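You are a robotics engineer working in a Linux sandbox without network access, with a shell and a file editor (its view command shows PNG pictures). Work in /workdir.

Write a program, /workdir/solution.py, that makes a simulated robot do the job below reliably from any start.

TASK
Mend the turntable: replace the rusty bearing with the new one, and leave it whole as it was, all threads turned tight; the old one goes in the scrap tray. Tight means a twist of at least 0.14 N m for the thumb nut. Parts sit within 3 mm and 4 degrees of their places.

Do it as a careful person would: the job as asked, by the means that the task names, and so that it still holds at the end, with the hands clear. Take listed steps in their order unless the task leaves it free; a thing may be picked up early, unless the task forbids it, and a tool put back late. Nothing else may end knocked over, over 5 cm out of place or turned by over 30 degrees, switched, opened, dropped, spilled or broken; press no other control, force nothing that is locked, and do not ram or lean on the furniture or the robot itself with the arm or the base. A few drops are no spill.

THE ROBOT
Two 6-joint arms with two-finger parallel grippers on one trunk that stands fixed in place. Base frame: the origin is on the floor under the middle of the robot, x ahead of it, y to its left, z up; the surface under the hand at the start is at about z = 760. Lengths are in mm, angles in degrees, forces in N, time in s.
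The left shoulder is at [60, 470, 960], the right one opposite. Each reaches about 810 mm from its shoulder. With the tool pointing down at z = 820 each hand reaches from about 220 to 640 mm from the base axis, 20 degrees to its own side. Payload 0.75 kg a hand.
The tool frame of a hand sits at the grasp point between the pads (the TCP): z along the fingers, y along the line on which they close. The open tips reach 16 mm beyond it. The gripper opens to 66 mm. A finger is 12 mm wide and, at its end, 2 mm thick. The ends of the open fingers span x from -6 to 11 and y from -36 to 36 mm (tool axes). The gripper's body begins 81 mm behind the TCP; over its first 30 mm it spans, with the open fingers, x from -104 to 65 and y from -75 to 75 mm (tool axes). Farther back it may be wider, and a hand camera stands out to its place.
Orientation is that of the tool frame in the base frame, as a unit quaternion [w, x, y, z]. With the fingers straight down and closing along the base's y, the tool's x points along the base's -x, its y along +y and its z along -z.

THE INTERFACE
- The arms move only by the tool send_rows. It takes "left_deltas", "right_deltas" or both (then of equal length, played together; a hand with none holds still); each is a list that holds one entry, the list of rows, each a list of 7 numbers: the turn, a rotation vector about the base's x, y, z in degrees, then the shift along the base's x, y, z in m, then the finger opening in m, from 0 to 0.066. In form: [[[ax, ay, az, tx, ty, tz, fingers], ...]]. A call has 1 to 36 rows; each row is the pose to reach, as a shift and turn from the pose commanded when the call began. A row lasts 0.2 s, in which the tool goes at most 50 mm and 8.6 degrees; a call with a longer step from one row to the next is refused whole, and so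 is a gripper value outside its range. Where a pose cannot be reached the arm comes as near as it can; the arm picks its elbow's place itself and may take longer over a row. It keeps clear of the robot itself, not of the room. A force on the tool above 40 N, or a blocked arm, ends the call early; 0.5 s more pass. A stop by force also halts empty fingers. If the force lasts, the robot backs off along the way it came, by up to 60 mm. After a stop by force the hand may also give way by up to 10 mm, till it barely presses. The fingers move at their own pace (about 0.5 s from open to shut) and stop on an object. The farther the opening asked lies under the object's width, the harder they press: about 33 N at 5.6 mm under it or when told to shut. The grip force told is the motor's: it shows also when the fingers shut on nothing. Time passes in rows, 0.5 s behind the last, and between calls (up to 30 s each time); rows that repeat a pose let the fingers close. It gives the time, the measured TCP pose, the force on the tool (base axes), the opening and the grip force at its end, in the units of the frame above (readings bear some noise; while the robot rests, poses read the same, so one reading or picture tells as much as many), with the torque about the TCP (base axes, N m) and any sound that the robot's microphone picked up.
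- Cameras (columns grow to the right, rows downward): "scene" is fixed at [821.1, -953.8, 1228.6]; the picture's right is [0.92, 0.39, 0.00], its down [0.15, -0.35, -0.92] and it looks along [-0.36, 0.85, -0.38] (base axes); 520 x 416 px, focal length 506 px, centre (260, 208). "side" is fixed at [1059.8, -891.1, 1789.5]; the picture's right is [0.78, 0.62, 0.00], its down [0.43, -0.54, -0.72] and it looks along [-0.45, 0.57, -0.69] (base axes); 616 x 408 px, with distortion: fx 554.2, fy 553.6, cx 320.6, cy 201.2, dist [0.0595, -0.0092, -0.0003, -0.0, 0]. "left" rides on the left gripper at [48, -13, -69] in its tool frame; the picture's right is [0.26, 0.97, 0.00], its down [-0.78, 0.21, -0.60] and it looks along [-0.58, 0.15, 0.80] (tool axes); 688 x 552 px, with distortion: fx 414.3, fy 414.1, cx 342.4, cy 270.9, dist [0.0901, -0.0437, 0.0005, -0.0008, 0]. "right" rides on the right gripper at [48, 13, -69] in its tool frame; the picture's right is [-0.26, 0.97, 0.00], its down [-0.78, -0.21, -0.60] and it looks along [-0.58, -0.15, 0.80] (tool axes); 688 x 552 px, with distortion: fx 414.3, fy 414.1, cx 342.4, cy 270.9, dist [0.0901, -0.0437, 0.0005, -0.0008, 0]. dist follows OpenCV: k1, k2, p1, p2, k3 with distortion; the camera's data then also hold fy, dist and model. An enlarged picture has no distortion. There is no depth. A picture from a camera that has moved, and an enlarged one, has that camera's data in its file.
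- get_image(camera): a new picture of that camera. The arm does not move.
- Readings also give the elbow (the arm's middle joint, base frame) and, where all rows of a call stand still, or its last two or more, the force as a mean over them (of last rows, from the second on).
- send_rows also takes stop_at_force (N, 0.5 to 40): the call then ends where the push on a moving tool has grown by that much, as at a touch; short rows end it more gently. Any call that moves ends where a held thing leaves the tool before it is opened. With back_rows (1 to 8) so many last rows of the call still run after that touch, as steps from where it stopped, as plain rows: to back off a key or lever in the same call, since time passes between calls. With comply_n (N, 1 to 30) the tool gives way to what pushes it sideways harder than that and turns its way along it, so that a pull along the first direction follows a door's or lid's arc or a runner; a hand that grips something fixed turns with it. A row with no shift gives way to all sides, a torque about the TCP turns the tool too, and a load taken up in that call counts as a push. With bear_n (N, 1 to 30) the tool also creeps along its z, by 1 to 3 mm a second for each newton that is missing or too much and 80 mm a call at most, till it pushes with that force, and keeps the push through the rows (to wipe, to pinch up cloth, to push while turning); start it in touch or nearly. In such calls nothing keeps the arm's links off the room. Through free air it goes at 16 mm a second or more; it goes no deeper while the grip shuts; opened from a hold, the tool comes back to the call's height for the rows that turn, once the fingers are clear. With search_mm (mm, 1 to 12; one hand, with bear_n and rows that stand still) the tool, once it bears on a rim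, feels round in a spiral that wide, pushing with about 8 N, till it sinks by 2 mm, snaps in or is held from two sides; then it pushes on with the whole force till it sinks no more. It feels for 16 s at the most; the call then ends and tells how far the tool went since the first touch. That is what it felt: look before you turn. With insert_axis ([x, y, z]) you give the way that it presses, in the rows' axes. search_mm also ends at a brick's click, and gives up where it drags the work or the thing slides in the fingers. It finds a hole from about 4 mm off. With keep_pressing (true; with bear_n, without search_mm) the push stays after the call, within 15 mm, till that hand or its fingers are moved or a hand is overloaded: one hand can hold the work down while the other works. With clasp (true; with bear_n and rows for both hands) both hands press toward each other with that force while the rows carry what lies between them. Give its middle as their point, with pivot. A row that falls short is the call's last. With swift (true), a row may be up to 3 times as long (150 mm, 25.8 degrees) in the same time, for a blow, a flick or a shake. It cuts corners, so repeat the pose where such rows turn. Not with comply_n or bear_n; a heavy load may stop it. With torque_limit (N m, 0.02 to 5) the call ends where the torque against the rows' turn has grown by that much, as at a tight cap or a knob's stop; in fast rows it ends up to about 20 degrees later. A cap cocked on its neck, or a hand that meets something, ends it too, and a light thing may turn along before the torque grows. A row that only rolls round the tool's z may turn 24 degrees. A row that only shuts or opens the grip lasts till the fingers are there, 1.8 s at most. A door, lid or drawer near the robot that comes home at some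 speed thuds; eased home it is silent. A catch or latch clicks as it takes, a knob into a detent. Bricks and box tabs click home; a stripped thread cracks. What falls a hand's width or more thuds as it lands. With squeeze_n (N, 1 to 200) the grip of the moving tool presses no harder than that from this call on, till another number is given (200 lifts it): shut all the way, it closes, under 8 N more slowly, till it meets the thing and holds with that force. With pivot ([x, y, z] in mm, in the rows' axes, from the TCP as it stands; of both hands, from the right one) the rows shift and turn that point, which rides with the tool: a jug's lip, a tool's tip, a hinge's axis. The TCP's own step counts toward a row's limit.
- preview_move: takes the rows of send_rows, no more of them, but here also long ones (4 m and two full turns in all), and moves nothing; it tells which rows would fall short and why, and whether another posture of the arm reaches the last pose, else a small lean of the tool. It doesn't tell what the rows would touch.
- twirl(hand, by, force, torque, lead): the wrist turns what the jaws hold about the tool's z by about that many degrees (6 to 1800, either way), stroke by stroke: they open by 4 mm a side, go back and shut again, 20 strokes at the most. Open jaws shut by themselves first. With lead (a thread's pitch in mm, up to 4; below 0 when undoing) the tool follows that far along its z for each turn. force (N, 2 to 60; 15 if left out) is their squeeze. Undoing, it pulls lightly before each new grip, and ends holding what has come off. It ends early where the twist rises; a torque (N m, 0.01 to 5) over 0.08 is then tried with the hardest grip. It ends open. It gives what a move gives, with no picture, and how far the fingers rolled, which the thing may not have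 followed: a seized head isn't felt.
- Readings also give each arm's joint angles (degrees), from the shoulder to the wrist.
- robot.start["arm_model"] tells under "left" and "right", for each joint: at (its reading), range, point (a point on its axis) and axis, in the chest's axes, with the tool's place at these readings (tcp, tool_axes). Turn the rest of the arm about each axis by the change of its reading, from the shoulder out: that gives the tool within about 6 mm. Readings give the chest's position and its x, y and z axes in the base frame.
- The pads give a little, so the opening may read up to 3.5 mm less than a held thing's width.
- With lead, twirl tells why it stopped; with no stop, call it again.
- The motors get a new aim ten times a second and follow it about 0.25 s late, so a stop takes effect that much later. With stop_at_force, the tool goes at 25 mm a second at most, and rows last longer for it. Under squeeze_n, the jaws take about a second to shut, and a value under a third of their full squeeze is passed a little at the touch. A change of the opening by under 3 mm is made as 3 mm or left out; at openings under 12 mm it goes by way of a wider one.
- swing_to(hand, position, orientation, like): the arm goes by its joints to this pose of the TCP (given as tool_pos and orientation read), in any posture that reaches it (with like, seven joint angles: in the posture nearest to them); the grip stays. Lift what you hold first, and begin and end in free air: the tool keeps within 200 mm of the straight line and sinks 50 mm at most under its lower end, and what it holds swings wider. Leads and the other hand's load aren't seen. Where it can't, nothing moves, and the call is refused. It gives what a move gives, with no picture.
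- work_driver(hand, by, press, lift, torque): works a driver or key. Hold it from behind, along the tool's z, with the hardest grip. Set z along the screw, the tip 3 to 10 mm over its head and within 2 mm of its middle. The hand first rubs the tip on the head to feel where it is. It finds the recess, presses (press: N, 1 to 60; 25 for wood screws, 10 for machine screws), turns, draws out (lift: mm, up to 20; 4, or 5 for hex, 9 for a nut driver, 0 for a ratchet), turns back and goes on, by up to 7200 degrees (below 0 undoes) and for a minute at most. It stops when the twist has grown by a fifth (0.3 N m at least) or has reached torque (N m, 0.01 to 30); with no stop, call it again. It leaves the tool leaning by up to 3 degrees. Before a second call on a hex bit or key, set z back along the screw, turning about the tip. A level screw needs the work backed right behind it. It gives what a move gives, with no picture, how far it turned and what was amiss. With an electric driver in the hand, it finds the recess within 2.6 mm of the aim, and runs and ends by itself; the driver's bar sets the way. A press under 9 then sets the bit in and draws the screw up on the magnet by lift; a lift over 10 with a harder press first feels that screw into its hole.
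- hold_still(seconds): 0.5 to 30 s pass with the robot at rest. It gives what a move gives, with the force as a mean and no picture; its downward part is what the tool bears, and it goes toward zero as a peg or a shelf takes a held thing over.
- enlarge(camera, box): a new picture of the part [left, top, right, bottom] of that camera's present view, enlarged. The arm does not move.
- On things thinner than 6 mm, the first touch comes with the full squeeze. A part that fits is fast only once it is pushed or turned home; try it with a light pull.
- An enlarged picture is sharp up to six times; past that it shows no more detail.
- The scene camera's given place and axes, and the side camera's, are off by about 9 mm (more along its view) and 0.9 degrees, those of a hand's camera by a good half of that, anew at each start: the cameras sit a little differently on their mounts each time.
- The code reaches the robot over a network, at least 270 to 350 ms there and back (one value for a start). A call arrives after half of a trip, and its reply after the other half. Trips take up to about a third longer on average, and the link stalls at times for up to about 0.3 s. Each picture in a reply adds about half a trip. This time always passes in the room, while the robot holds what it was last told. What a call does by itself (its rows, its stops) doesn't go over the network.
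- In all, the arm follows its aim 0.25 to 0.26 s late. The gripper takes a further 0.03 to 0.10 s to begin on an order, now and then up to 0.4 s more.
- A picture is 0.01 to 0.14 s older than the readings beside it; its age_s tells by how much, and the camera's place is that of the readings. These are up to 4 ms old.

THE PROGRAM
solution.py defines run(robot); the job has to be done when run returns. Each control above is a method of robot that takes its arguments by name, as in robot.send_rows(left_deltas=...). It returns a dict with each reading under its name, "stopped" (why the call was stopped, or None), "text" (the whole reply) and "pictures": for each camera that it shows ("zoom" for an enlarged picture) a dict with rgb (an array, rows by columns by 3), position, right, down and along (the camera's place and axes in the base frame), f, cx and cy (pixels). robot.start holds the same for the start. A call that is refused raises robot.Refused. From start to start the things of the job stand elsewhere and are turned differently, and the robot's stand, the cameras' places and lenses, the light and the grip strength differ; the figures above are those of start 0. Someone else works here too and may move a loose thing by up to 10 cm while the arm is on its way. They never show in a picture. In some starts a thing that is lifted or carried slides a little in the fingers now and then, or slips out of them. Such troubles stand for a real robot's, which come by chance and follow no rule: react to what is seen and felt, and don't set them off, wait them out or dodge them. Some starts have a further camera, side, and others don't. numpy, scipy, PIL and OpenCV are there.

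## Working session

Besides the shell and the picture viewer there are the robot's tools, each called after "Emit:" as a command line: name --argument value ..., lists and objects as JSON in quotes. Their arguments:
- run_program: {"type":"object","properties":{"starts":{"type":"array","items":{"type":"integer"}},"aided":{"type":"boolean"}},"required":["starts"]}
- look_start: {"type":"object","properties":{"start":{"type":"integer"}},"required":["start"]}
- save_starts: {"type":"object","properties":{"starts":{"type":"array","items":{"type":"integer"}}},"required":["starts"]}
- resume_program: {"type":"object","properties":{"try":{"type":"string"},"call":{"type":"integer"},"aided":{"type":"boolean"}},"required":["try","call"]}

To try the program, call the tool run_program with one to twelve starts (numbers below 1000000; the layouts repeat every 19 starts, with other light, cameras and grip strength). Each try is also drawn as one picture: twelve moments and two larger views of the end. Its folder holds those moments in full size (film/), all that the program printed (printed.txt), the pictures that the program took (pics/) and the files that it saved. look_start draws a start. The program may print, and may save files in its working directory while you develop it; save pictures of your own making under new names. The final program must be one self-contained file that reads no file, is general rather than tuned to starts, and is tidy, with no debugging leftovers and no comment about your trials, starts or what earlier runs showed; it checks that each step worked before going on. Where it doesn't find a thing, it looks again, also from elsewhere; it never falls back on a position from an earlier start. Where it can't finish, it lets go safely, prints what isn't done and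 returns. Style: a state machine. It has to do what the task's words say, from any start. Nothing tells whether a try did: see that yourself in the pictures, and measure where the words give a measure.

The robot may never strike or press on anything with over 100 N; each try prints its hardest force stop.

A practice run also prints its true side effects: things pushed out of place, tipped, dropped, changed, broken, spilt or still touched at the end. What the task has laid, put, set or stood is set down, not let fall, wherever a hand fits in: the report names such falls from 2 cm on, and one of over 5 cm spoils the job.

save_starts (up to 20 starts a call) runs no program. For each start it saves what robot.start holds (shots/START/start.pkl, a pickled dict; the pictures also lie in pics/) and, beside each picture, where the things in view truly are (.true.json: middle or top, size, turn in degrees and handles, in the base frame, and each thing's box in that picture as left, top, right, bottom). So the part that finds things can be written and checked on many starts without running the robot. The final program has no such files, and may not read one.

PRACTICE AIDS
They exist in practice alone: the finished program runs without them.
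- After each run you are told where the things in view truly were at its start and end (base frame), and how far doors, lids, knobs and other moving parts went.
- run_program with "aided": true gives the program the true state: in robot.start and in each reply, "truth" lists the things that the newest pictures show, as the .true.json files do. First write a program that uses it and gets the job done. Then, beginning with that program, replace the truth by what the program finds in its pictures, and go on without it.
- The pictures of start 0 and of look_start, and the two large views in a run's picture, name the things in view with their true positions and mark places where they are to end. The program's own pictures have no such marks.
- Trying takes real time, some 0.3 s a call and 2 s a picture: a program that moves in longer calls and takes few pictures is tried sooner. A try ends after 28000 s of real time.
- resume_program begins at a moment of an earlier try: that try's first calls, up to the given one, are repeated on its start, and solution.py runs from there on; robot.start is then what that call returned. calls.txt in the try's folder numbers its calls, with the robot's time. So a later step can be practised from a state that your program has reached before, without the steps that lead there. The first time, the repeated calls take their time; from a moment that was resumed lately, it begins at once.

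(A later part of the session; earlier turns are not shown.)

```bash
cd /workdir && cat src/a_geom.py src/b_view.py
```

```text
from collections import namedtuple
from enum import Enum

import cv2
import numpy as np
from scipy.spatial import cKDTree
from scipy.spatial.transform import Rotation

UP = np.array([0.0, 0.0, 1.0])


class Trouble(Exception):
    """A step did not work out."""


# ---------------------------------------------------------------- geometry

def turn(vector):
    """Rotation matrix of a rotation vector in degrees."""
    return cv2.Rodrigues(np.radians(np.asarray(vector, float)))[0]


def turn_vector(matrix):
    return Rotation.from_matrix(matrix).as_rotvec(degrees=True)


def unit(vector):
    return vector / np.linalg.norm(vector, axis=-1, keepdims=True)


def heading(degrees):
    return np.array([np.cos(np.radians(degrees)), np.sin(np.radians(degrees)), 0.0])


def bearing_of(vector):
    return np.degrees(np.arctan2(vector[1], vector[0]))


def wrapped(degrees):
    return (degrees + 180) % 360 - 180


def angle_between(a, b):
    return np.degrees(np.arccos(np.clip(unit(a) @ unit(b), -1, 1)))


def turn_onto(a, b):
    """The smallest rotation that takes direction a to direction b."""
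    axis = np.cross(a, b)
    return turn(axis / max(np.linalg.norm(axis), 1e-12) * angle_between(a, b))


def at_height(point, z):
    return np.array([point[0], point[1], z], float)


def gap(a, b):
    """Horizontal distance of two points."""
    return float(np.hypot(a[0] - b[0], a[1] - b[1]))


def distance_to_rod(points, a, b):
    """How near the points come to the stretch from a to b."""
    share = np.clip((points - a) @ (b - a) / ((b - a) @ (b - a)), 0, 1)
    return np.linalg.norm(points - a - share[:, None] * (b - a), axis=1).min(initial=np.inf)


def pointing_down(yaw, lean=0.0):
    """Tool axes with the fingers down and the camera looking towards yaw; lean tips the fingers that way."""
    return turn([0, 0, yaw]) @ turn([0, -lean, 0]) @ np.diag([-1.0, 1.0, -1.0])


def lattice(*ranges):
    return np.stack(np.meshgrid(*ranges), -1).reshape(-1, len(ranges))


def line(a, b, count):
    """An outline (points, tangents) along a straight edge."""
    return a + (np.arange(count)[:, None] + 0.5) / count * (b - a), np.tile(unit(b - a), (count, 1))


def arc(radius, z, count, middle=0.0, half=180.0):
    angles = np.radians(middle + half * ((2 * np.arange(count) + 1) / count - 1))
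    x, y = np.cos(angles), np.sin(angles)
    return np.stack([radius * x, radius * y, np.full(count, z)], 1), np.stack([-y, x, 0 * x], 1)


def join(outlines):
    return tuple(map(np.concatenate, zip(*outlines)))


def rectangle(middle, half, spacing):
    """The outline of a level rectangle, with points about so many mm apart."""
    corners = middle + np.array([[-1, -1, 0], [1, -1, 0], [1, 1, 0], [-1, 1, 0]]) * [*half, 0]
    return join([line(a, b, int(np.linalg.norm(b - a) / spacing) + 1) for a, b in zip(corners, np.roll(corners, 1, 0))])


class Pose:
    """A rigid frame: origin p and axes R (columns)."""

    def __init__(self, p, R=np.eye(3)):
        self.p, self.R = np.array(p, float), np.array(R, float)

    def __mul__(self, other):
        return Pose(self.to_outer(other.p), self.R @ other.R)

    def inverse(self):
        return Pose(-self.p @ self.R, self.R.T)

    def to_outer(self, points):
        return points @ self.R.T + self.p

    def to_inner(self, points):
        return (points - self.p) @ self.R

    def shifted(self, offset):
        return Pose(self.p + offset, self.R)

    def towards(self, other, share):
        return Pose(self.p + share * (other.p - self.p), turn(share * turn_vector(other.R @ self.R.T)) @ self.R)

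    @property
    def axis(self):
        return self.R[:, 2]


# ---------------------------------------------------------------- pictures

class View:
    """One picture with its lens. Points are given in the camera's own frame."""

    def __init__(self, picture):
        self.rgb = np.asarray(picture["rgb"], np.float32)
        self.height, self.width = self.rgb.shape[:2]
        self.focal = np.array([picture["f"], picture.get("fy", picture["f"])], float)
        self.centre = np.array([picture["cx"], picture["cy"]], float) - 0.5
        self.dist = np.array(picture.get("dist", np.zeros(5)), float)
        axes = np.array([picture["right"], picture["down"], picture["along"]], float).T
        self.stated = self.pose = Pose(picture["position"], Rotation.from_matrix(axes).as_matrix())
        self.tone = cv2.GaussianBlur(100 * np.log(self.rgb + 25), (0, 0), 0.8)
        self.hidden = np.zeros((self.height, self.width), np.uint8)
        self.fields = {}

    def pixels(self, points):
        xy = np.clip(points[..., :2] / np.maximum(points[..., 2:], 1.0), -3, 3)
        k1, k2, p1, p2, k3 = self.dist
        x, y = xy[..., 0], xy[..., 1]
        r2 = np.minimum(x * x + y * y, 1.5)
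        gain = 1 + r2 * (k1 + r2 * (k2 + r2 * k3))
        bent = np.stack([x * gain + 2 * p1 * x * y + p2 * (r2 + 2 * x * x),
                         y * gain + p1 * (r2 + 2 * y * y) + 2 * p2 * x * y], -1)
        return bent * self.focal + self.centre

    def project(self, points):
        """Pixels of points in the base frame."""
        return self.pixels(self.pose.to_inner(np.asarray(points, float)))

    def on_level(self, pixel, z):
        """The point at height z that is seen at a pixel."""
        lens = np.array([[self.focal[0], 0, self.centre[0]], [0, self.focal[1], self.centre[1]], [0, 0, 1]])
        xy = cv2.undistortPoints(np.array(pixel, float).reshape(1, 1, 2), lens, self.dist).ravel()
        ray = self.pose.R @ np.append(xy, 1)
        return self.pose.p + ray * (z - self.pose.p[2]) / min(ray[2], -1e-3)

    @staticmethod
    def sample(image, pixels, mode=cv2.INTER_LINEAR, outside=0):
        flat = np.asarray(pixels, np.float32).reshape(-1, 2)
        grid = np.pad(flat, ((0, -len(flat) % 1024), (0, 0))).reshape(-1, 1024, 2)
        found = cv2.remap(image, grid, None, mode, borderValue=outside)
        return found.reshape(-1, *image.shape[2:])[:len(flat)].reshape(pixels.shape[:-1] + image.shape[2:])

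    def shows(self, pixels, margin=4):
        inside = np.all((pixels > margin) & (pixels < np.array([self.width, self.height]) - 1 - margin), -1)
        return inside & (self.sample(self.hidden, pixels, cv2.INTER_NEAREST) == 0)

    def hide(self, points, margin=4):
        """Leaves the hull of some points out of all searches."""
        points = points[points[:, 2] > 3]
        if len(points) > 2:
            hull = cv2.convexHull(np.round(self.pixels(points)).astype(np.int32))
            cv2.fillConvexPoly(self.hidden, hull, 1)
            cv2.polylines(self.hidden, [hull], True, 1, 2 * margin)
            self.fields = {}

    def edge_field(self, blur):
        """The direction of edges as a doubled angle, of length 1 on a clear edge."""
        if blur not in self.fields:
            dx = cv2.Sobel(self.tone, cv2.CV_32F, 1, 0, scale=1 / 8)
            dy = cv2.Sobel(self.tone, cv2.CV_32F, 0, 1, scale=1 / 8)
            xx, yy, xy = (dx * dx).sum(2), (dy * dy).sum(2), (dx * dy).sum(2)
            field = np.dstack([xx - yy, 2 * xy]) / (xx + yy + 16)[..., None] * (self.hidden == 0)[..., None]
            self.fields[blur] = cv2.GaussianBlur(field, (0, 0), blur)
        return self.fields[blur]

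    def outline(self, points, tangents):
        pixels = self.pixels(points)
        along = self.pixels(points + 0.1 * tangents) - pixels + 1e-9
        return pixels, unit(np.stack([-along[..., 1], along[..., 0]], -1))

    def agreement(self, points, tangents, blur):
        """How well the picture's edges run along each of many candidate outlines."""
        pixels, normal = self.outline(points, tangents)
        field = self.sample(self.edge_field(blur), pixels)
        nx, ny = normal[..., 0], normal[..., 1]
        return (field[..., 0] * (nx * nx - ny * ny) + field[..., 1] * 2 * nx * ny).mean(-1)

    def edges_near(self, pixels, normal, reach):
        """Offsets along each normal of the three strongest edges, and their strengths."""
        steps = np.arange(-reach - 1.5, reach + 1.51, 0.5)
        line = pixels[:, None] + steps[:, None] * normal[:, None]
        side = np.stack([normal[:, 1], -normal[:, 0]], -1)[:, None]
        profile = sum(self.sample(self.tone, line + k * side) for k in (-3, -1.5, 0, 1.5, 3)) / 5
        level = np.exp(profile / 100)
        slope = np.linalg.norm(level[:, 4:] - level[:, :-4], axis=2) / 2
        left, mid, right = slope[:, :-2], slope[:, 1:-1], slope[:, 2:]
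        offset = steps[3:-3] + 0.25 * (left - right) / np.minimum(left - 2 * mid + right, -1e-6)
        strength = 100 * mid / level[:, 3:-3].mean(2)
        strength *= (mid > left) & (mid >= right) & self.shows(line[:, 3:-3])
        best = np.argsort(-strength, 1)[:, :3]
        return np.take_along_axis(offset, best, 1), np.take_along_axis(strength, best, 1)


Fit = namedtuple("Fit", "x support visible")


def fit_outlines(sights, guess, spread, reaches, prior=None):
    """Fits x so that in each (view, shape) the outline shape(x) -> (points, tangents) lies on edges.

    x is held to the prior within its spread. support is the share of the visible outline that found an edge.
    """
    x = np.array(guess, float)
    prior = x.copy() if prior is None else prior
    stiffness = np.diag(1 / np.square(np.asarray(spread, float)))
    for reach in reaches:
        parts = []
        for view, shape in sights:
            pixels, normal = view.outline(*shape(x))
            slopes = np.stack([((view.pixels(shape(x + step)[0]) - pixels) * normal).sum(1) / 0.01
                               for step in 0.01 * np.eye(len(x))], 1)
            parts.append((slopes, view.shows(pixels), *view.edges_near(pixels, normal, reach)))
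        slopes, visible, offset, strength = map(np.concatenate, zip(*parts))
        trust = strength ** 2 / (strength ** 2 + 16) * (strength > 1.5) * visible[:, None]
        trust *= np.sqrt(strength / (strength[:, :1] + 1e-6))
        change = np.zeros(len(x))
        for scale in np.geomspace(0.6 * reach, max(0.6, 0.2 * reach), 6):
            miss = offset - (slopes @ change)[:, None]
            weight = trust / (1 + (miss / scale) ** 2) ** 2
            pick = np.arange(len(miss)), weight.argmax(1)
            miss, weight = miss[pick], weight[pick]
            change += np.linalg.solve(slopes.T @ (weight[:, None] * slopes) + stiffness,
                                      slopes.T @ (weight * miss) + stiffness @ (prior - x - change))
        x += change
    on_edge = (np.abs(miss) < 1.2) & (trust[pick] > 0.15)
    return Fit(x, on_edge.sum() / max(visible.sum(), 1), visible.mean())
```

```bash
cd /workdir && cat src/c_arm.py
```

```text
# ---------------------------------------------------------------- arms

JOINTS = [0, 1, 3, 4, 5, 6]     # the third reading is no joint
TIP = 16.0                      # the fingertips' reach beyond the TCP
WIDE = 66.0
STIFFNESS = np.array([3.0, 4.4, 4.5, 2.0, 0.8, 0.25])     # of the joints, N m a degree
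FRICTION = np.array([0.14, 0.52, 0.38, 0.12, 0.12, 0.22])  # how far an aim must lie beyond a joint to move it, degrees
SHOULDER = np.eye(6)[1]                                   # it sags and drags the more, the farther the arm reaches
FINEST = np.array([0.04, 0.08, 0.08, 0.12, 0.12, 0.3])    # the least step that a joint is moved for, degrees


def finger_outline(opening):
    """The straight edges of both fingers that the hand's camera sees, in tool axes."""
    front, back = np.array([7.95, opening / 2 - 0.1, TIP]), np.array([-2.15, opening / 2 - 0.1, TIP])
    outer = front + [0, 1.6, 0]
    edges = [(outer, np.array([5.75, 13.4, -30]), 20), (front, back - front, 10), (back, np.array([-10.55, 2.9, -30]), 20)]
    return join([line((start + 0.08 * way) * [1, k, 1], (start + 0.92 * way) * [1, k, 1], count)
                 for k in (-1, 1) for start, way, count in edges])


def finger_hulls(opening):
    blade = np.array([[8, 0, TIP], [-2.2, 0, TIP], [8, 1.6, TIP], [18, 24, -36], [18, 5, -36],
                      [-23, 6, -44], [-23, 27, -44]])
    root = np.array([[18, 5, -34], [26, 5, -40], [28, 5, -50], [26, 28, -40], [28, 30, -50], [18, 26, -34],
                     [-23, 6, -44], [-23, 30, -50], [-28, 7, -62], [15, 7, -62]])
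    return [(part + [0, opening / 2, 0]) * [1, k, 1] for k in (-1, 1) for part in (blade, root)]


class Arm:
    """One arm. Poses are true ones: the motors' readings, mended by what the hand's camera has shown.

    A joint only moves once its aim lies beyond its friction, so each aim is sent ahead by that much.
    """

    def __init__(self, robot, side):
        self.robot, self.side = robot, side
        start, model = robot.start, robot.start["arm_model"][side]
        chest = np.array(start["chest position"])
        self.zero = np.array(model["at"])[JOINTS]
        self.limits = np.array(model["range"])[JOINTS]
        self.axes = unit(np.array(model["axis"])[JOINTS])
        self.points = np.array(model["point"])[JOINTS] + chest
        self.home = Pose(np.array(model["tcp"]) + chest, Rotation.from_matrix(np.array(model["tool_axes"]).T).as_matrix())
        self.shoulder = self.points[1]
        self.outward = np.sign(self.shoulder[1])
        camera = View(start["pictures"][side]).stated
        self.mount = self.stated_mount = Pose([48, -13 * self.outward, -69], self.home.R.T @ camera.R)
        self.camera_bias = camera.p - (self.home * self.mount).p
        self.offsets, self.mark = np.zeros(6), np.zeros(2)
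        self.doubt = np.diag(np.square([0.5, 1.0, 1.5, 2.5, 2.5, 4.0, 1000, 1000]))
        self.q = self.zero.copy()
        self.read(start)
        self.aim, self.aim_known = self.q.copy(), False
        self.sag = np.array([0.0, -0.05, -0.33, 0.0, -0.03, 0.0])
        self.load, self.load_centre = 0.0, np.zeros(3)
        self.grip = WIDE

    # -- kinematics

    def chain(self, q):
        """The tool's pose at these joint angles, and its change (mm, degrees) per degree of each."""
        link, axes, points = Pose(np.zeros(3)), [], []
        for axis, point, angle in zip(self.axes, self.points, q - self.zero):
            axes.append(link.R @ axis)
            points.append(link.to_outer(point))
            rotation = turn(axis * angle)
            link = link * Pose(point - rotation @ point, rotation)
        tool = link * self.home
        return tool, np.vstack([np.radians(np.cross(axes, tool.p - points)).T, np.transpose(axes)])

    def solve(self, pose, near):
        """Joint angles of a pose in the posture of near, or None."""
        q = np.array(near, float)
        for _ in range(60):
            tool, jacobian = self.chain(q)
            miss = np.append(pose.p - tool.p, turn_vector(pose.R @ tool.R.T))
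            if np.abs(miss).max() < 1e-3:
                return q
            step = np.linalg.solve(jacobian.T @ jacobian + 1e-5 * np.eye(6), jacobian.T @ miss)
            q += step * min(1.0, 15 / np.abs(step).max())
            q[2] = max(q[2], 4.0)
        return None

    @property
    def pose(self):
        return self.chain(self.q + self.offsets)[0]

    # -- readings

    def read(self, reply):
        key = self.side + "_"
        q = np.array(reply[key + "joint angles"])[JOINTS]
        tool, jacobian = self.chain(q)
        rows = np.vstack([jacobian[:3] / 0.2, np.eye(6) / 0.04])
        misses = np.append((np.array(reply[key + "tool_pos"]) - tool.p) / 0.2, np.zeros(6))
        self.q = q + np.linalg.lstsq(rows, misses, rcond=None)[0]
        self.opening = reply[key + "grip_width"]
        self.grip_force = reply[key + "gripper_force"]
        self.moment = np.array(reply[key + "moment"])
        self.reply = reply

    def look(self):
        view = View(self.robot.get_image(camera=self.side)["pictures"][self.side])
        stated_tool = view.stated.shifted(-self.camera_bias) * self.stated_mount.inverse()
        q = self.solve(stated_tool, self.q)
        if q is not None:
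            self.q = q
        view.pose = self.pose * self.mount
        view.opening = self.opening
        return view

    def look_past_fingers(self):
        view = self.look()
        for hull in finger_hulls(self.opening):
            view.hide(self.mount.to_inner(hull))
        return view

    # -- calibration

    def fit_mount(self, views):
        """Finds the camera's true place on the hand from the fingers' outlines."""
        shifts = lattice(np.arange(-15, 15.1, 1.5), np.arange(-15, 15.1, 1.5), np.arange(-15, 15.1, 1.5))
        score = 0
        for view in views:
            points, tangents = finger_outline(view.opening)
            seen = self.stated_mount.to_inner(points[None, ::2] - shifts[:, None])
            score = score + view.agreement(seen, tangents[::2] @ self.stated_mount.R, 4)

        def mount(x):
            return Pose(self.stated_mount.p + x[:3], turn(x[3:]) @ self.stated_mount.R)

        def shape(view):
            points, tangents = finger_outline(view.opening)
            return lambda x: (mount(x).to_inner(points), tangents @ mount(x).R)

        found = fit_outlines([(view, shape(view)) for view in views], np.append(shifts[score.argmax()], np.zeros(3)),
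                             [30, 30, 30, 1, 1, 1], (12, 8, 5, 3, 2, 2))
        if found.support > 0.7:
            self.mount = mount(found.x)
        return found.support > 0.7

    def new_mark(self, place, doubt):
        """Tells the calibration where the turntable stands, to within so many mm."""
        self.mark = np.array(place[:2], float)
        self.doubt[6:], self.doubt[:, 6:] = 0, 0
        self.doubt[6:, 6:] = np.eye(2) * doubt ** 2

    def calibrate(self, view, seen, level):
        """Mends the joints' offsets and the mark, so that a disc that was seen lies flat at its level on the mark."""
        in_camera = view.pose.inverse() * seen

        def miss(x):
            disc = self.chain(self.q + x[:6])[0] * self.mount * in_camera
            return np.append(disc.p - [x[6], x[7], level], np.degrees(disc.axis[:2]))

        self.doubt[:6, :6] += np.eye(6) * 0.1 ** 2
        distance = np.linalg.norm(in_camera.p)
        noise = np.diag(np.square([0.003 * distance] * 3 + [0.1 + 0.001 * distance] * 2))
        x = before = np.append(self.offsets, self.mark)
        for _ in range(3):
            slopes = np.stack([(miss(x + step) - miss(x)) / 0.01 for step in 0.01 * np.eye(8)], 1)
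            gain = self.doubt @ slopes.T @ np.linalg.inv(slopes @ self.doubt @ slopes.T + noise)
            x = before - gain @ (miss(x) - slopes @ (x - before))
        self.offsets, self.mark = x[:6], x[6:]
        self.doubt -= gain @ slopes @ self.doubt
        view.pose = self.pose * self.mount
        return view.pose * in_camera

    # -- motion

    def joints_for(self, pose, near):
        """The motors' readings at a true pose."""
        q = self.solve(pose, near + self.offsets)
        if q is not None:
            q = wrapped(q - self.offsets)
        if q is None or np.any(q < self.limits[:, 0]) or np.any(q > self.limits[:, 1]):
            raise Trouble("the %s arm can't reach %s" % (self.side, np.round(pose.p)))
        return q

    def slack(self, q):
        """The aim under which no joint pushes either way at q, and the friction that lies on both sides of it."""
        tool, jacobian = self.chain(q)
        weight, reach = -self.load * UP / 1000, gap(tool.p, self.shoulder) / 1000
        torques = np.degrees(jacobian[:3].T @ weight) + jacobian[3:].T @ np.cross(tool.R @ self.load_centre, weight)
        return q + self.sag - 2.9 * reach * SHOULDER - torques / STIFFNESS, FRICTION + 1.4 * reach * SHOULDER

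    def neutral(self, q):
        return self.slack(q)[0]

    def send(self, aims, grips=None, **options):
        """Plays rows of joint aims and openings. Returns why the robot stopped them, or None."""
        if not self.aim_known:
            self.swing(self.neutral(self.q))
        grips = [self.grip] * len(aims) if grips is None else grips
        for first in range(0, len(aims), 36):
            origin, rows = self.chain(self.aim)[0], []
            for aim, self.grip in zip(aims[first:first + 36], grips[first:]):
                pose = self.chain(aim)[0]
                rows.append([*turn_vector(pose.R @ origin.R.T).tolist(), *((pose.p - origin.p) / 1000).tolist(),
                             self.grip / 1000])
            self.read(self.robot.send_rows(**{self.side + "_deltas": [rows]}, **options))
            self.aim, self.aim_known = aim, not self.reply["stopped"]
            if self.reply["stopped"]:
                self.aim = self.neutral(self.q)
                return self.reply["stopped"]
        return None

    def swing(self, aim):
        """Sets the aim outright: finer than rows, but not in a straight line. For short ways."""
        pose = self.chain(aim)[0]
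        x, y, z, w = Rotation.from_matrix(pose.R).as_quat().tolist()
        self.read(self.robot.swing_to(hand=self.side, position=pose.p.tolist(), orientation=[w, x, y, z],
                                      like=np.insert(aim, 2, 0).tolist()))
        self.aim, self.aim_known = aim, not self.reply["stopped"]
        return self.reply["stopped"]

    def follow(self, poses):
        """Goes through true poses, one a row. Returns why it was stopped, or None."""
        q, aims = self.q, [self.aim if self.aim_known else self.neutral(self.q)]
        for pose in poses:
            goal = self.joints_for(pose, q)
            way = np.sign(goal - q) * (np.abs(goal - q) > FINEST.min())
            neutral, friction = self.slack(goal)
            aim = neutral + np.where(way == 0, np.clip(aims[-1] - neutral, -friction, friction), way * friction)
            idle = aim - aims[-1] - (goal - q)
            if len(aims) == 1 and np.abs(idle).max() > 0.7:
                aims.append(aims[0] + 0.8 * idle)
            a, b = self.chain(aims[-1])[0], self.chain(aim)[0]
            count = int(max(np.linalg.norm(b.p - a.p) / 46, np.linalg.norm(turn_vector(b.R @ a.R.T)) / 8)) + 1
            aims += list(np.linspace(aims[-1], aim, count + 1)[1:])
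            q = np.where(way == 0, q, goal)
        return self.send(aims[1:])

    def hop(self, pose, trim=False):
        """Makes a short, fine move. A trim, in free air, also learns how far the joints sag."""
        before, goal = self.q, self.joints_for(pose, self.q)
        way = np.sign(goal - before) * (np.abs(goal - before) > FINEST)
        neutral, friction = self.slack(np.where(way == 0, before, goal))
        stopped = self.swing(neutral + way * friction * (0.95 if trim else 1))
        if trim and not stopped:
            lead = self.aim - self.neutral(self.q)
            surprise = lead - way * friction
            dragged = (way != 0) & ((way * (self.q - before) > 0.08) | (way * surprise > 0))
            self.sag += 0.15 * np.where(dragged, surprise, lead - np.clip(lead, -friction, friction))
        return stopped

    def settle(self, pose, within=0.6, tries=8):
        """Trims in free air till the fingertips are within so many mm of a nearby pose."""
        for _ in range(tries):
            now = self.pose
            miss = (now.p + TIP * now.axis - pose.p - TIP * pose.axis) * [1, 1, 0.45]
            if np.linalg.norm(miss) < within and angle_between(now.axis, pose.axis) < within:
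                return True
            if self.hop(pose, trim=True):
                raise Trouble("the %s arm ran into something" % self.side)
        return False

    def relax(self):
        """Takes the push off all joints."""
        self.swing(self.neutral(self.q))

    def set_grip(self, opening, rows=2, **options):
        return self.send([self.aim] * rows, [float(np.clip(opening, 0, WIDE))] * rows, **options)

    def roll(self, to, step=23.0, **options):
        """Rolls the wrist to a joint angle, step degrees a row."""
        goal = np.append(self.aim[:5], to)
        return self.send(list(np.linspace(self.aim, goal, int(abs(to - self.aim[5]) / step) + 2))[1:], **options)
```

```bash
cd /workdir && cat src/d_parts.py
```

```text
# ---------------------------------------------------------------- the things of the job

TABLE_TOP, BOARD_TOP = 760.0, 770.0
BOARD_HALF = np.array([140.0, 310.0])
RAIL_REST = np.array([50.0, 220.0, 25.0])       # the middle of the rails' top, on the board
TRAY_HALF = np.array([60.0, 50.0])
TRAY_FLOOR, TRAY_RIM = 4.0, 26.0
THREAD, PITCH = 7.0, 1.25                       # how far the nut rises till it is free, and how far in a turn

# How a part is gripped: its width there, the opening on the way in, how far the tips go below its top,
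# where its axis lies in the tool's x and y, and its weight.
Grip = namedtuple("Grip", "width opening depth x y weight")


class Thing:
    """Something to keep clear of; body holds points on its upper faces."""

    def __init__(self, name, body):
        self.name, self.body = name, body


class Part(Thing):
    """A round part. Its frame lies in the middle of its top, with z along its axis.

    seat is the height of its top over the board when it is mounted. rims are circles (radius, z) that show all
    round, skirts are circles that show on the camera's side only, and shafts are cylinders (radius, z, z).
    rust is the range of red over blue in its colour.
    """

    def __init__(self, name, radius, height, seat, rims, skirts=(), shafts=(), grip=None, rust=(0, np.inf)):
        super().__init__(name, np.vstack([arc(r, z, int(6 + 0.7 * r))[0] for rim, z in rims for r in np.arange(rim, 0, -14)]))
        self.radius, self.height, self.seat, self.grip = radius, height, seat, grip
        self.rims, self.skirts, self.shafts, self.rust = rims, skirts, shafts, rust
        self.hull = np.vstack([arc(r + 0.6, z, 24)[0] for r, z in [*rims, *skirts]])

    def outline(self, eye):
        """The edges that show from eye, in the part's frame."""
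        side, distance = bearing_of(eye), max(np.hypot(eye[0], eye[1]), 1e-6)

        def half_seen(radius):
            return np.degrees(np.arccos(min(radius / distance, 1.0)))

        edges = [arc(radius, z, int(16 + 1.4 * radius)) for radius, z in self.rims]
        edges += [arc(radius, z, int((16 + 1.4 * radius) * half_seen(radius) / 180), side, half_seen(radius))
                  for radius, z in self.skirts if half_seen(radius) > 30]
        for radius, low, high in self.shafts:
            for sign in (-1, 1):
                foot = radius * heading(side + sign * half_seen(radius))
                edges.append(line(foot + low * UP, foot + high * UP, int(3 + (high - low) / 3)))
        return join(edges)

    def has_its_colour(self, view, pose):
        pixels = view.project(pose.to_outer(arc(0.7 * self.radius, 0, 24)[0]))
        colours = view.sample(view.rgb, pixels)[view.shows(pixels)] + 5
        return len(colours) > 0 and self.rust[0] < np.median(colours[:, 0] / colours[:, 2]) < self.rust[1]


FOOT = Part("foot", 62, 107, 107, rims=[(61.85, -102.6), (29.8, -91.0), (2.87, 0)],
            shafts=[(5.95, -42, -15), (4.0, -9, -2)])
OLD = Part("rusty bearing", 17.5, 11, 51, rims=[(17.35, 0), (6.6, 0)], skirts=[(17.3, -10.3)],
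           grip=Grip(34, 54, 8.5, 2.9, 0, 0.5), rust=(1.8, np.inf))
NEW = Part("new bearing", 17.5, 11, 51, rims=[(16.9, 0), (7.15, 0)], skirts=OLD.skirts,
           grip=OLD.grip, rust=(0, 1.8))
PLATE = Part("plate", 56, 44, 95, rims=[(54.95, -9.0), (19.8, 0), (6.4, 0)], skirts=[(21.0, -1.2)],
             grip=Grip(41.5, 58, 7, 2.9, 0, 3.5))
NUT = Part("thumb nut", 14, 12, 108, rims=[(12.95, 0), (4.05, 0)], skirts=[(13.7, -11.6)],
           grip=Grip(26.5, 38, 9.5, 0, 0, 0.4))
BAT = Part("wooden bat", 78, 22, 108, rims=[(77.9, -1.0), (21.75, -1.3)], skirts=[(77.9, -21.5)],
           grip=Grip(56.3, 61, 7, 2.9, -50.5, 3.8))

RAIL_EDGES = join([rectangle(RAIL_REST + [0, y, 0], (50, 5.5), 6) for y in (-35, 35)])
RAILS = Thing("rails", RAIL_EDGES[0])
TRAY = Thing("scrap tray", np.vstack([rectangle(TRAY_RIM * UP, TRAY_HALF - inset, 7)[0] for inset in (0, 3)]))
# The leaflet's easel stands just past the board's right end; this ridge holds it with room to spare.
EASEL = Thing("leaflet", np.array([[x, -BOARD_HALF[1] - y, z] for y in (25, 60, 110, 160, 220, 280, 340, 400)
                                   for z in np.linspace(0, 255, 13) for x in np.linspace(-145 + 0.53 * z, 100 - 0.2 * z, 9)]))


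# ---------------------------------------------------------------- finding them in pictures

Sighting = namedtuple("Sighting", "pose support visible")


def refine(view, part, guess, shift=(20, 20, 20), tilt=5.0, reaches=(8, 5, 3, 2), prior=None):
    """Fits a part's pose to the edges near a guess; shift and tilt say how far it may leave the prior."""
    prior = prior or guess
    points, tangents = part.outline(guess.to_inner(view.pose.p))

    def pose(x):
        return Pose(guess.p + x[:3], guess.R @ turn([x[3], x[4], 0]))

    def shape(x):
        placed = view.pose.inverse() * pose(x)
        return placed.to_outer(points), tangents @ placed.R.T

    lean = turn_vector(turn_onto(UP, guess.R.T @ prior.axis))
    found = fit_outlines([(view, shape)], np.zeros(5), [*shift, tilt, tilt], reaches, np.append(prior.p - guess.p, lean[:2]))
    return Sighting(pose(found.x), found.support, found.visible)


def peaks(grid, score, apart, count):
    """The indices of the best scores that lie well apart on a grid."""
    score = score.copy()
    for _ in range(count):
        best = score.argmax()
        if score[best] == -np.inf:
            return
        yield best
        score[np.linalg.norm(grid[:, :2] - grid[best, :2], axis=1) < apart] = -np.inf


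def candidates(view, part, guess, across, rise, count):
    """The places within across mm of a guess (and rise mm above or below) where a part's outline fits best."""
    pixel = np.linalg.norm(guess.p - view.pose.p) / view.focal[0]
    step = max(3.5 * pixel, across / 45)
    steps = np.arange(-(across // step), across // step + 1) * step
    heights = np.linspace(-rise, rise, 1 + 2 * int(rise * part.radius / (3.5 * view.focal[0] * pixel ** 2) + 0.7))
    ray = (guess.p - view.pose.p) / min(guess.p[2] - view.pose.p[2], -30)
    grid = lattice(steps, steps, heights if len(heights) > 1 else [0])
    shifts = grid * [1, 1, 0] + grid[:, 2:] * ray
    points, tangents = part.outline(guess.to_inner(view.pose.p))
    every = len(points) // 50 + 1
    points, tangents = view.pose.to_inner(guess.to_outer(points[::every])), tangents[::every] @ guess.R.T @ view.pose.R
    blur = float(np.clip(np.round(0.6 * step / pixel), 2, 6))
    score = np.concatenate([view.agreement(points + block[:, None] @ view.pose.R, tangents, blur)
                            for block in np.array_split(shifts, len(shifts) // 4000 + 1)])
    return [guess.shifted(shifts[best]) for best in peaks(grid, score, 2.2 * step, count)]


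def search(view, part, guess, across, rise=8.0, tilt=3.0, support=0.55, allowed=lambda point: True):
    """The pose of a part around a guess, or None if nothing there looks like it."""
    found = [refine(view, part, start, (50, 50, rise / 2), tilt, (10, 6, 4, 2, 2),
                    Pose(at_height(start.p, guess.p[2]), guess.R))
             for start in candidates(view, part, guess, across, rise, 4 + int(across / 25))]
    found = [s for s in found if s.support > support and s.visible > 0.3 and allowed(s.pose.p)
             and part.has_its_colour(view, s.pose)]
    return max(found, key=lambda s: s.support * s.visible ** 0.5).pose if found else None


def on_board(x):
    """The pose at (x, y, yaw) on the level of the board."""
    return Pose([x[0], x[1], BOARD_TOP], turn([0, 0, x[2]]))


def flat_shape(view, outline):
    """An outline as the camera has it, for each (x, y, yaw) on the board."""
    def shape(x):
        placed = view.pose.inverse() * on_board(x)
        return placed.to_outer(outline[0]), outline[1] @ placed.R.T
    return shape


def find_board(views, point):
    """The pose of the board, which has this point on it, from its edges and its rails; or None."""
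    outline = join([rectangle(np.zeros(3), BOARD_HALF, 15), RAIL_EDGES])
    sights = [(view, flat_shape(view, outline)) for view in views]
    shifts, yaws = lattice(np.arange(-98, 99, 7.0), np.arange(-210, 211, 7.0), [0]), np.arange(-10, 10.1, 2)
    score = np.zeros((len(yaws), len(shifts)))
    for row, yaw in zip(score, yaws):
        for view, shape in sights:
            seen, along = shape(at_height(point, yaw))
            row += view.agreement(seen[::2] + shifts[:, None] @ view.pose.R, along[::2], 4)
    grid = np.vstack([at_height(point, yaw) + shifts for yaw in yaws])
    found = max((fit_outlines(sights, grid[best], [30, 30, 5], (10, 6, 4, 3, 3)) for best in peaks(grid, score.ravel(), 12, 8)),
                key=lambda fit: (fit.support - 0.25) * fit.visible)
    return on_board(found.x) if found.support > 0.4 else None


def redness(view, points):
    """1 where a point looks as red as the tray, -1 where it doesn't, 0 where it is hidden."""
    pixels = view.project(points)
    return np.sign(view.sample(view.tone, pixels) @ [1, -2, 1] - 35) * view.shows(pixels)


def tray_match(view, middles, yaw):
    """How well a tray at each of these places matches the picture: red within its rim, and not red around it."""
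    R = turn([0, 0, yaw])
    eye = (view.pose.p - middles.mean(0)) @ R
    inside = np.vstack([rectangle(TRAY_RIM * UP, TRAY_HALF - inset, 14)[0] for inset in (3, 6, 11, 20)])
    around = np.vstack([rectangle(np.zeros(3), TRAY_HALF + margin, 14)[0] for margin in (1, 4, 9)])
    facing = np.any((np.abs(around[:, :2]) > TRAY_HALF) & (np.sign(around[:, :2]) * eye[:2] > TRAY_HALF), 1)
    around[~facing, 2] = TRAY_RIM
    signs = np.repeat([1, -1], [len(inside), len(around)])
    return (redness(view, np.vstack([inside, around]) @ R.T + middles[:, None]) * signs).mean(1)


def tray_is_at(view, tray):
    floor = tray.to_outer(lattice(*[np.arange(10 - half, half - 9, 10) for half in TRAY_HALF], [TRAY_FLOOR]))
    red = redness(view, floor)
    return red.sum() > 0.75 * np.abs(red).sum()


def find_tray(view, board):
    """The pose of the tray, from its colour; or None."""
    spots = board.to_outer(lattice(*[np.arange(-half, half, 8) for half in BOARD_HALF + 40], [TRAY_RIM / 2]))
    red = spots[redness(view, spots) > 0]
    if len(red) < 80:
        return None
    middles = lattice(np.arange(-26, 27, 2), np.arange(-26, 27, 2), [0]) + at_height(np.median(red, 0), BOARD_TOP)
    yaws = np.arange(0, 180, 3)
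    score = np.array([tray_match(view, middles, yaw) for yaw in yaws])
    best = score.max(1).argmax()
    if score.max() < 0.65:
        return None
    return on_board(at_height(middles[score[best] > score.max() - 0.02].mean(0), yaws[best]))
```

```bash
cd /workdir && cat src/e_site.py
```

```text
# ---------------------------------------------------------------- what lies where

class Site:
    """The places of all things but the one that is held. stack lists what is on the spindle, from the foot up."""

    def __init__(self):
        self.board = None
        self.places = {}
        self.stack = [FOOT, OLD, PLATE, NUT, BAT]
        self.missing = set()

    def set_board(self, board):
        self.board = self.places[RAILS] = self.places[EASEL] = board

    def obstacles(self, *but):
        return np.vstack([np.zeros((0, 3))] + [pose.to_outer(thing.body) for thing, pose in self.places.items()
                                               if thing not in but])

    def seat(self, part):
        """The point where the top of a part belongs on the spindle."""
        return at_height(self.places[FOOT].p, BOARD_TOP + part.seat)

    def landmark(self):
        """The large part that shows where the spindle is, while the bat is off."""
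        return PLATE if PLATE in self.stack else FOOT

    def rails(self):
        return self.board.to_outer(RAIL_REST + BAT.height * UP)

    def in_tray(self, point):
        return TRAY in self.places and np.all(np.abs(self.places[TRAY].to_inner(point)[:2]) < TRAY_HALF)

    def inside_board(self, points):
        """How far points lie from the board's edge; below 0 outside."""
        return (BOARD_HALF - np.abs(self.board.to_inner(points)[..., :2])).min(-1)

    def rest(self, part, point):
        """Where the top of a part lies when it is put down at a point."""
        if gap(point, self.places[FOOT].p) < 20:
            return at_height(point, BOARD_TOP + part.seat)
        if part is BAT and gap(point, self.rails()) < 35:
            return at_height(point, self.rails()[2])
        floor = BOARD_TOP + TRAY_FLOOR if self.in_tray(point) else BOARD_TOP if self.inside_board(point) > 0 else TABLE_TOP
        return at_height(point, floor + part.height)

    def note(self, part, point):
        """Takes a part's place. What is on the spindle moves together."""
        if part in self.stack:
            for other in self.stack:
                level = self.places[other].p[2] if other in self.places else BOARD_TOP + other.seat
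                self.places[other] = Pose(at_height(point, level))
        self.places[part] = Pose(point)
        self.missing.discard(part)

    def remove(self, part):
        self.places.pop(part, None)
        if part in self.stack:
            self.stack.remove(part)

    def add(self, part, point):
        """A part has come to lie at a point, on the spindle or elsewhere."""
        self.remove(part)
        self.places[part] = Pose(point)
        self.missing.discard(part)
        if gap(point, self.places[FOOT].p) < 8:
            self.stack.append(part)

    def found(self, thing, pose):
        """A thing has been found anew. If it is still on the spindle, the whole turntable is there."""
        if thing is TRAY:
            self.places[TRAY] = pose
            self.missing.discard(TRAY)
        elif thing in self.stack and pose.p[2] > BOARD_TOP + thing.seat - 8:
            self.note(thing, pose.p)
        else:
            self.add(thing, pose.p)

    def free_spots(self, part, wanted, count=12):
        """Roomy places for a part on the board, of those that are wanted."""
        spots = self.board.to_outer(lattice(*[np.arange(-half, half + 1, 10) for half in BOARD_HALF], [part.height]))
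        spots = spots[self.inside_board(spots) > 28 + part.radius / 7]
        spots = spots[[wanted(spot) for spot in spots]]
        if len(spots) == 0:
            return []
        room = cKDTree(self.obstacles(part)[:, :2]).query(spots[:, :2])[0] - part.radius
        score = np.where(room > 8, np.minimum(room, 70) - 0.1 * np.linalg.norm(spots - self.places[FOOT].p, axis=1), -np.inf)
        return [spots[best] for best in peaks(spots, score, 25, count)]


# ---------------------------------------------------------------- hands at work

UPPER_ARM, FOREARM, WRIST_TO_TCP = 306.0, 300.0, 200.0
EASY_REACH, FULL_REACH = 560.0, 590.0       # from the shoulder to the wrist
WRIST_DRAG = 0.05                           # the share of a twist's reading that is the wrist's own, N m
LEAST_TWIST, GOOD_TWIST = 0.19, 0.23        # on the nut, N m; it must have 0.14
PLAY = 3.0                                  # how far a part may seem to be off its seat, mm or degrees
LEAN_IN = 2.5                               # how far the hand leads a nut that sinks, mm
LIGHT, MEDIUM, FIRM = 5.0, 17.0, 200.0      # squeezes, N; the lighter, the less they drag the loose turntable
CAMERA, SIGHT = np.array([48.0, 0, -69]), np.array([-0.36, 0, 0.933])      # a clear line of sight, in tool axes


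def hand_boxes(opening):
    """The hand as boxes in tool axes: their lowest and their highest corners."""
    half = opening / 2
    boxes = np.array([(-6, 10, half + 6, 6, TIP), (-10, 12, half + 11.5, -6, 6), (-15, 15, half + 18, -20, -6),
                      (-23, 26, half + 28, -44, -20), (-30, 30, 75, -81, -44), (-104, 65, 75, -WRIST_TO_TCP, -81)])
    return boxes[:, [0, 2, 3]] * [1, -1, 1], boxes[:, [1, 2, 4]]


def hold_of(part, lean):
    """The pose of a part in tool axes, when it is gripped by a tool that leans."""
    R = pointing_down(0, lean).T
    depth = part.grip.depth - 5 * np.sin(np.radians(lean))
    return Pose(np.array([part.grip.x, part.grip.y, TIP]) + depth * R @ UP, R)


def tool_at(point, yaw, hold):
    """The tool's pose that has a held part upright at a point."""
    return Pose(point, turn([0, 0, yaw])) * hold.inverse()


class Hand(Arm):
    """An arm that knows the site. hold is the pose of the held part in tool axes."""

    def __init__(self, robot, side, site):
        super().__init__(robot, side)
        self.site = site
        self.held = self.hold = None
        self.parked = False

    # -- room and reach

    def stretch(self, pose):
        return np.linalg.norm(pose.p - WRIST_TO_TCP * pose.axis - self.shoulder)

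    def radial(self, point):
        return bearing_of(point - self.shoulder)

    def yaw_of(self, pose):
        """The tool's yaw, counted so that the wrist can roll from any such yaw to any other."""
        return self.radial(pose.p) + wrapped(bearing_of(pose.R[:, 1]) - 90 - self.radial(pose.p))

    def clearance(self, pose, points, opening, part=None, hold=None):
        """The distance from the forearm, the hand and a held part to the nearest of some points."""
        wrist = pose.p - WRIST_TO_TCP * pose.axis
        span = min(self.stretch(pose), UPPER_ARM + FOREARM)
        way, along = unit(wrist - self.shoulder), (span ** 2 + UPPER_ARM ** 2 - FOREARM ** 2) / (2 * span)
        elbow = self.shoulder + along * way + np.sqrt(max(UPPER_ARM ** 2 - along ** 2, 0)) * unit(UP - way[2] * way)
        least = distance_to_rod(points[points[:, 2] > wrist[2] - 120], elbow, wrist) - 35
        local = pose.to_inner(points[np.linalg.norm(points - pose.p + 90 * pose.axis, axis=1) < 240])
        low, high = hand_boxes(opening)
        outside = np.maximum(np.maximum(low - local[:, None], local[:, None] - high), 0)
        least = min(least, np.linalg.norm(outside, axis=2).min(initial=100))
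        if part:
            x, y, z = hold.to_inner(local).T
            least = min(least, np.hypot(np.maximum(np.hypot(x, y) - part.radius, 0),
                                        np.maximum(-part.height - z, 0)).min(initial=100))
        return least

    def effort(self, part, point, yaw, hold):
        """How awkward it is to grip or set down a part at a point; infinite if it can't be done."""
        tool = tool_at(point, yaw, hold)
        skew = abs(wrapped(yaw - self.radial(tool.p)))
        stretch = max(self.stretch(tool), self.stretch(tool.shifted(110 * UP)) - 10)
        if stretch > FULL_REACH or skew > 150:
            return np.inf
        on_spindle = gap(point, self.site.places[FOOT].p) < 20
        points = self.site.obstacles(part, *(self.site.stack if on_spindle else []))
        opening = part.grip.width + 10 if self.site.in_tray(point) else part.grip.opening
        room = min(self.clearance(tool.shifted(rise * UP), points, opening) for rise in (0, 35, 70))
        return np.inf if room < 2 else max(25 - room, 0) + 0.3 * max(stretch - EASY_REACH, 0) + 0.04 * skew

    # -- getting about

    def watch(self, stopped):
        """Raises Trouble if a move was cut short or the held part is gone."""
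        if self.held and self.opening < self.held.grip.width - 6:
            part = self.held
            self.site.missing.add(part)
            self.site.places[part] = Pose(self.site.rest(part, (self.pose * self.hold).p))
            self.held, self.load = None, 0.0
            raise Trouble("the %s slipped out of the fingers" % part.name)
        if stopped:
            raise Trouble("the %s arm was stopped: %s" % (self.side, stopped))

    def within_reach(self, pose):
        """A pose, drawn in towards the robot's middle as far as need be."""
        middle = at_height([250, 100 * self.outward], pose.p[2])
        while self.stretch(pose) > FULL_REACH + 5 and gap(pose.p, middle) > 5:
            pose = pose.shifted(4 * unit(middle - pose.p))
        return pose

    def leg(self, a, b, step):
        """Poses along the straight way from a to b."""
        spin = self.yaw_of(b) - self.yaw_of(a)
        unspun = Pose(b.p, turn([0, 0, -spin]) @ b.R)
        angle = abs(spin) + np.linalg.norm(turn_vector(unspun.R @ a.R.T))
        count = int(max(np.linalg.norm(b.p - a.p) / step, angle / 7.5)) + 1
        poses = [(a.towards(unspun, share), turn([0, 0, share * spin])) for share in np.arange(1, count + 1) / count]
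        return [self.within_reach(Pose(pose.p, R @ pose.R)) for pose, R in poses]

    def route(self, goal, margin=18.0):
        """The corners of the lowest way to a pose that keeps clear of everything: up, across and down."""
        start, points = self.pose, self.site.obstacles()

        def is_clear(pose):
            aside = min(gap(pose.p, end.p) + 1.5 * np.linalg.norm(turn_vector(pose.R @ end.R.T)) for end in (start, goal))
            return aside < 4 or self.clearance(pose, points, self.opening, self.held, self.hold) > min(margin, 0.5 * aside)

        for level in np.arange(min(start.p[2], goal.p[2]), 1140, 12):
            corners = [self.within_reach(Pose(at_height(end.p, level), end.R)) for end in (start, goal) if level > end.p[2] + 1]
            corners.append(goal)
            if all(is_clear(pose) for a, b in zip([start] + corners, corners) for pose in self.leg(a, b, 10)):
                return corners
        raise Trouble("the %s hand finds no free way" % self.side)

    def travel(self, goal):
        self.parked = False
        for corner in self.route(goal):
            self.watch(self.follow(self.leg(self.pose, corner, 25 if self.held else 40)))

    def park(self):
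        if not self.parked:
            self.travel(Pose([150, 260 * self.outward, 1080], pointing_down(-45 * self.outward)))
            self.parked = True

    def open(self, opening=WIDE):
        if abs(opening - self.grip) > 0.5:
            self.set_grip(opening, 3)

    def shut(self, part, squeeze=FIRM):
        self.set_grip(0, squeeze_n=squeeze)
        if abs(self.opening - part.grip.width) > 3:
            raise Trouble("the fingers missed the %s" % part.name)

    # -- looking

    def view(self):
        """A picture without the fingers and what they hold."""
        view = self.look_past_fingers()
        if self.held:
            view.hide((self.mount.inverse() * self.hold).to_outer(self.held.hull), 8)
        return view

    def look_at(self, point, distance, skew=0.0, lowest=0.0):
        """Takes a picture of a point from about that far, with the camera skewed from the arm's direction."""
        points, options = self.site.obstacles(), []
        for further, lean, aside in lattice(np.arange(0, 201, 25), np.arange(0, 41, 8), [0, -20, 20, -45, 45]):
            R = pointing_down(self.radial(point) + skew + aside, lean)
            pose = Pose(point - R @ (CAMERA + (distance + further) * SIGHT), R)
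            if self.stretch(pose) < FULL_REACH and pose.p[2] > lowest:
                options.append((further / 8 + lean / 4 + abs(aside) / 10, pose))
        best, least = None, np.inf
        for cost, pose in sorted(options, key=lambda option: option[0]):
            if cost < least and self.clearance(pose, points, self.opening, self.held, self.hold) > 25:
                hidden = distance_to_rod(points[points[:, 2] > point[2] + 30], pose.to_outer(CAMERA), point) < 25
                best, least = min((best, least), (pose, cost + 20 * hidden), key=lambda option: option[1])
        if best is None:
            raise Trouble("the %s hand can't look at %s" % (self.side, np.round(point)))
        self.travel(best)
        return self.view()

    def sight(self, part, across=25.0, view=None):
        """Looks for a part near its known place and notes where it is. Returns its pose, or None."""
        view = view or self.view()
        seen = search(view, part, self.site.places[part], across)
        if seen is None:
            return None
        level = BOARD_TOP + part.seat
        if part in self.site.stack and part.radius > 50 and abs(seen.p[2] - level) < 3 and angle_between(seen.axis, UP) < 2:
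            self.new_mark(seen.p, 1000)
            seen = self.calibrate(view, seen, level)
        self.site.note(part, seen.p)
        return seen

    def must_sight(self, part, across=25.0):
        seen = self.sight(part, across)
        if seen is None:
            self.site.missing.add(part)
            raise Trouble("the %s is not where it was" % part.name)
        return seen

    def check_hold(self):
        """Measures how the held part sits in the fingers."""
        view = self.look_past_fingers()
        guess = self.pose * self.hold
        starts = [guess] + candidates(view, self.held, guess, 6, 6, 3)
        seen = max((refine(view, self.held, start, (3, 3, 3), 2.0, prior=guess) for start in starts), key=lambda s: s.support)
        if seen.support > 0.6:
            self.hold = self.pose.inverse() * seen.pose

    # -- taking and setting down

    def level(self):
        """The height of the held part's top."""
        return (self.pose * self.hold).p[2]

    def descend(self, point, yaw, step=4.0):
        """Lowers the hold towards a point and a little past it, till it touches. Returns how far above it stopped."""
        for z in np.arange(self.level() - step, point[2] - 9, -step):
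            self.watch(self.hop(tool_at(at_height(point, z), yaw, self.hold)))
            if self.level() - z > 2.8:
                break
        return self.level() - point[2]

    def rise(self, height, step=14.0):
        """Goes straight up in short, fine moves."""
        origin = self.pose
        for z in np.linspace(0, height, int(height / step) + 2)[1:]:
            self.watch(self.hop(origin.shifted(z * UP)))

    def reach_round(self, part, yaw, lean):
        """Brings the open fingers round a part."""
        self.hold = hold_of(part, lean)
        self.open(part.grip.opening)

        def over(rise):
            return tool_at(self.site.places[part].p + rise * UP, yaw, self.hold)

        self.travel(over(90))
        self.must_sight(part, 45)
        self.travel(over(part.grip.depth + 14))
        self.must_sight(part, 10)
        self.settle(over(part.grip.depth + 4), 0.7)
        self.watch(self.hop(over(part.grip.depth / 2)))
        for _ in range(3):
            self.watch(self.hop(over(0)))
            if self.level() - self.site.places[part].p[2] < 1.2:
                return
        if self.level() - self.site.places[part].p[2] > 2.5:
            raise Trouble("the fingers don't get round the %s" % part.name)

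    def take(self, part, yaw, lean):
        """Grips a part and lifts it free."""
        site = self.site
        self.reach_round(part, yaw, lean)
        place, mounted = Pose(site.places[part].p, turn([0, 0, yaw])), part in site.stack
        self.hold = self.pose.inverse() * place
        self.hold.p[1] = part.grip.y
        self.shut(part)
        site.remove(part)
        self.held, self.load, self.load_centre = part, part.grip.weight, self.hold.p
        self.rise(13)
        if mounted and part.radius < 50 and self.lifts_turntable():
            self.descend(place.p, yaw)
            self.release(part)
            raise Trouble("the %s is held fast" % part.name)
        if mounted:
            self.rise(max(site.seat(NUT)[2] + part.height + 10 - self.level(), 3))
        self.check_hold()

    def lifts_turntable(self):
        below = self.site.landmark()
        seen = search(self.view(), below, self.site.places[below].shifted(5 * UP), 8, 10)
        return seen is not None and seen.p[2] > self.site.seat(below)[2] + 4

    def let_go(self, opening):
        """Opens the fingers round a part that has come to rest."""
        if self.held:
            self.site.add(self.held, (self.pose * self.hold).p)
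        self.held, self.load = None, 0.0
        self.relax()
        self.open(opening)

    def put(self, point, yaw):
        """Sets the held part down at a point and lifts the hand off it."""
        part = self.held
        self.travel(tool_at(point + (30 + self.site.in_tray(point) * TRAY_RIM) * UP, yaw, self.hold))
        if self.site.in_tray(point) and not tray_is_at(self.view(), self.site.places[TRAY]):
            self.site.missing.add(TRAY)
            raise Trouble("the %s is not where it was" % TRAY.name)
        self.check_hold()
        self.travel(tool_at(point + 12 * UP, yaw, self.hold))
        self.settle(tool_at(point + 7 * UP, yaw, self.hold), 1.5)
        if self.descend(point, yaw) > 6:
            self.rise(25)
            raise Trouble("something lies in the way of the %s" % part.name)
        self.release(part)

    def release(self, part):
        """Takes the fingers off a part and checks that it is where it was left."""
        self.let_go(part.grip.width + 10 if self.site.in_tray((self.pose * self.hold).p) else part.grip.opening)
        self.rise(part.grip.depth + 14)
        self.must_sight(part, 10)

    def lay_down(self):
        """Sets down what is held right where the hand is."""
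        if self.held:
            self.descend(self.site.rest(self.held, (self.pose * self.hold).p), self.yaw_of(self.pose))
            self.let_go(self.held.grip.opening)

    def withdraw(self):
        """Takes the hand straight up out of the work, with what it holds."""
        self.relax()
        lowest = self.level() - self.held.height if self.held else self.pose.p[2] - TIP
        if not self.held and self.grip == 0:
            self.open(min(self.opening + 8, WIDE))
        near = self.site.obstacles()
        top = near[np.linalg.norm(near[:, :2] - self.pose.p[:2], axis=1) < 70, 2].max(initial=BOARD_TOP)
        if lowest < top + 20:
            self.rise(top + 20 - lowest)
        if not self.held:
            self.open()

    # -- work on the spindle

    def sight_spindle(self, yaw, hold):
        """Measures where the spindle is, from the pose in which a part is going to be put on."""
        self.open()
        self.travel(tool_at(self.site.seat(NUT) + 35 * UP, yaw, hold))
        self.must_sight(self.site.landmark())

    def thread_on(self, yaw):
        """Lowers the held part over the spindle till it rests on its seat; the nut, till it rests on the thread."""
        part = self.held
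        seat = self.site.seat(part) + (THREAD if part is NUT else 0) * UP
        entry = self.site.seat(NUT) + (part.height + 4) * UP
        self.travel(tool_at(entry + 8 * UP, yaw, self.hold))
        for _ in range(2):
            self.check_hold()
            self.settle(tool_at(entry, yaw, self.hold), 0.9)
            for _ in range(4):
                above = self.descend(seat, yaw)
                if above < 2.2:
                    break
                self.watch(self.hop(tool_at(at_height(seat, self.level() + 3), yaw, self.hold)))
            if -4.5 < above < 2.2:
                return
            self.rise(entry[2] + 6 - self.level())
        raise Trouble("the %s doesn't go onto the spindle" % part.name)

    def sees_seated(self, part, skew):
        """Whether a look shows a part level on its seat; the nut, on its thread."""
        self.open()
        self.look_at(self.site.seat(part), 100 + part.radius, skew)
        seen = self.must_sight(part, 10)
        above = seen.p[2] - self.site.seat(part)[2] - (THREAD if part is NUT else 0)
        return above < PLAY and (part.radius < 50 or angle_between(seen.axis, UP) < PLAY)

    def wrist_end(self, way):
        """The wrist's angle at the end of a stroke; way 1 undoes the nut, and way -1 does it up."""
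        return -162 * way * np.sign(self.axes[5] @ self.home.axis)

    def wind_back(self, way):
        """Lets go of the nut and rolls back for a new stroke. Returns how far the nut stands over its seat."""
        self.relax()
        self.open(NUT.grip.opening)
        self.watch(self.roll(self.wrist_end(-way)))
        return self.must_sight(NUT, 8).p[2] - self.site.seat(NUT)[2]

    def stroke(self, way, squeeze, step=23.0, **options):
        """Grips the nut and rolls it as far as the wrist goes. Returns whether that was cut short."""
        self.settle(tool_at(self.site.places[NUT].p, self.yaw_of(self.pose), self.hold), 0.8)
        self.shut(NUT, squeeze)
        if way < 0:
            self.watch(self.hop(self.pose.shifted(-LEAN_IN * UP)))
        stopped = self.roll(self.wrist_end(way), step, **options)
        if self.opening < NUT.grip.width - 3:
            raise Trouble("the fingers came off the %s" % NUT.name)
        return bool(stopped)

    def wring(self):
        """Does the gripped nut up by small steps till it is tight or the fingers slip. Returns whether it is tight."""
        end, most = self.wrist_end(-1), 0.0
        self.shut(NUT)
        for _ in range(16):
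            if self.q[5] / end > 1.06:
                return False
            self.watch(self.swing(np.append(self.neutral(self.q)[:5], self.q[5] + 3 * np.sign(end))))
            twist = self.moment[2] - WRIST_DRAG
            most = max(most, twist)
            if most > GOOD_TWIST or twist < most - 0.08:
                break
        return most > LEAST_TWIST
```

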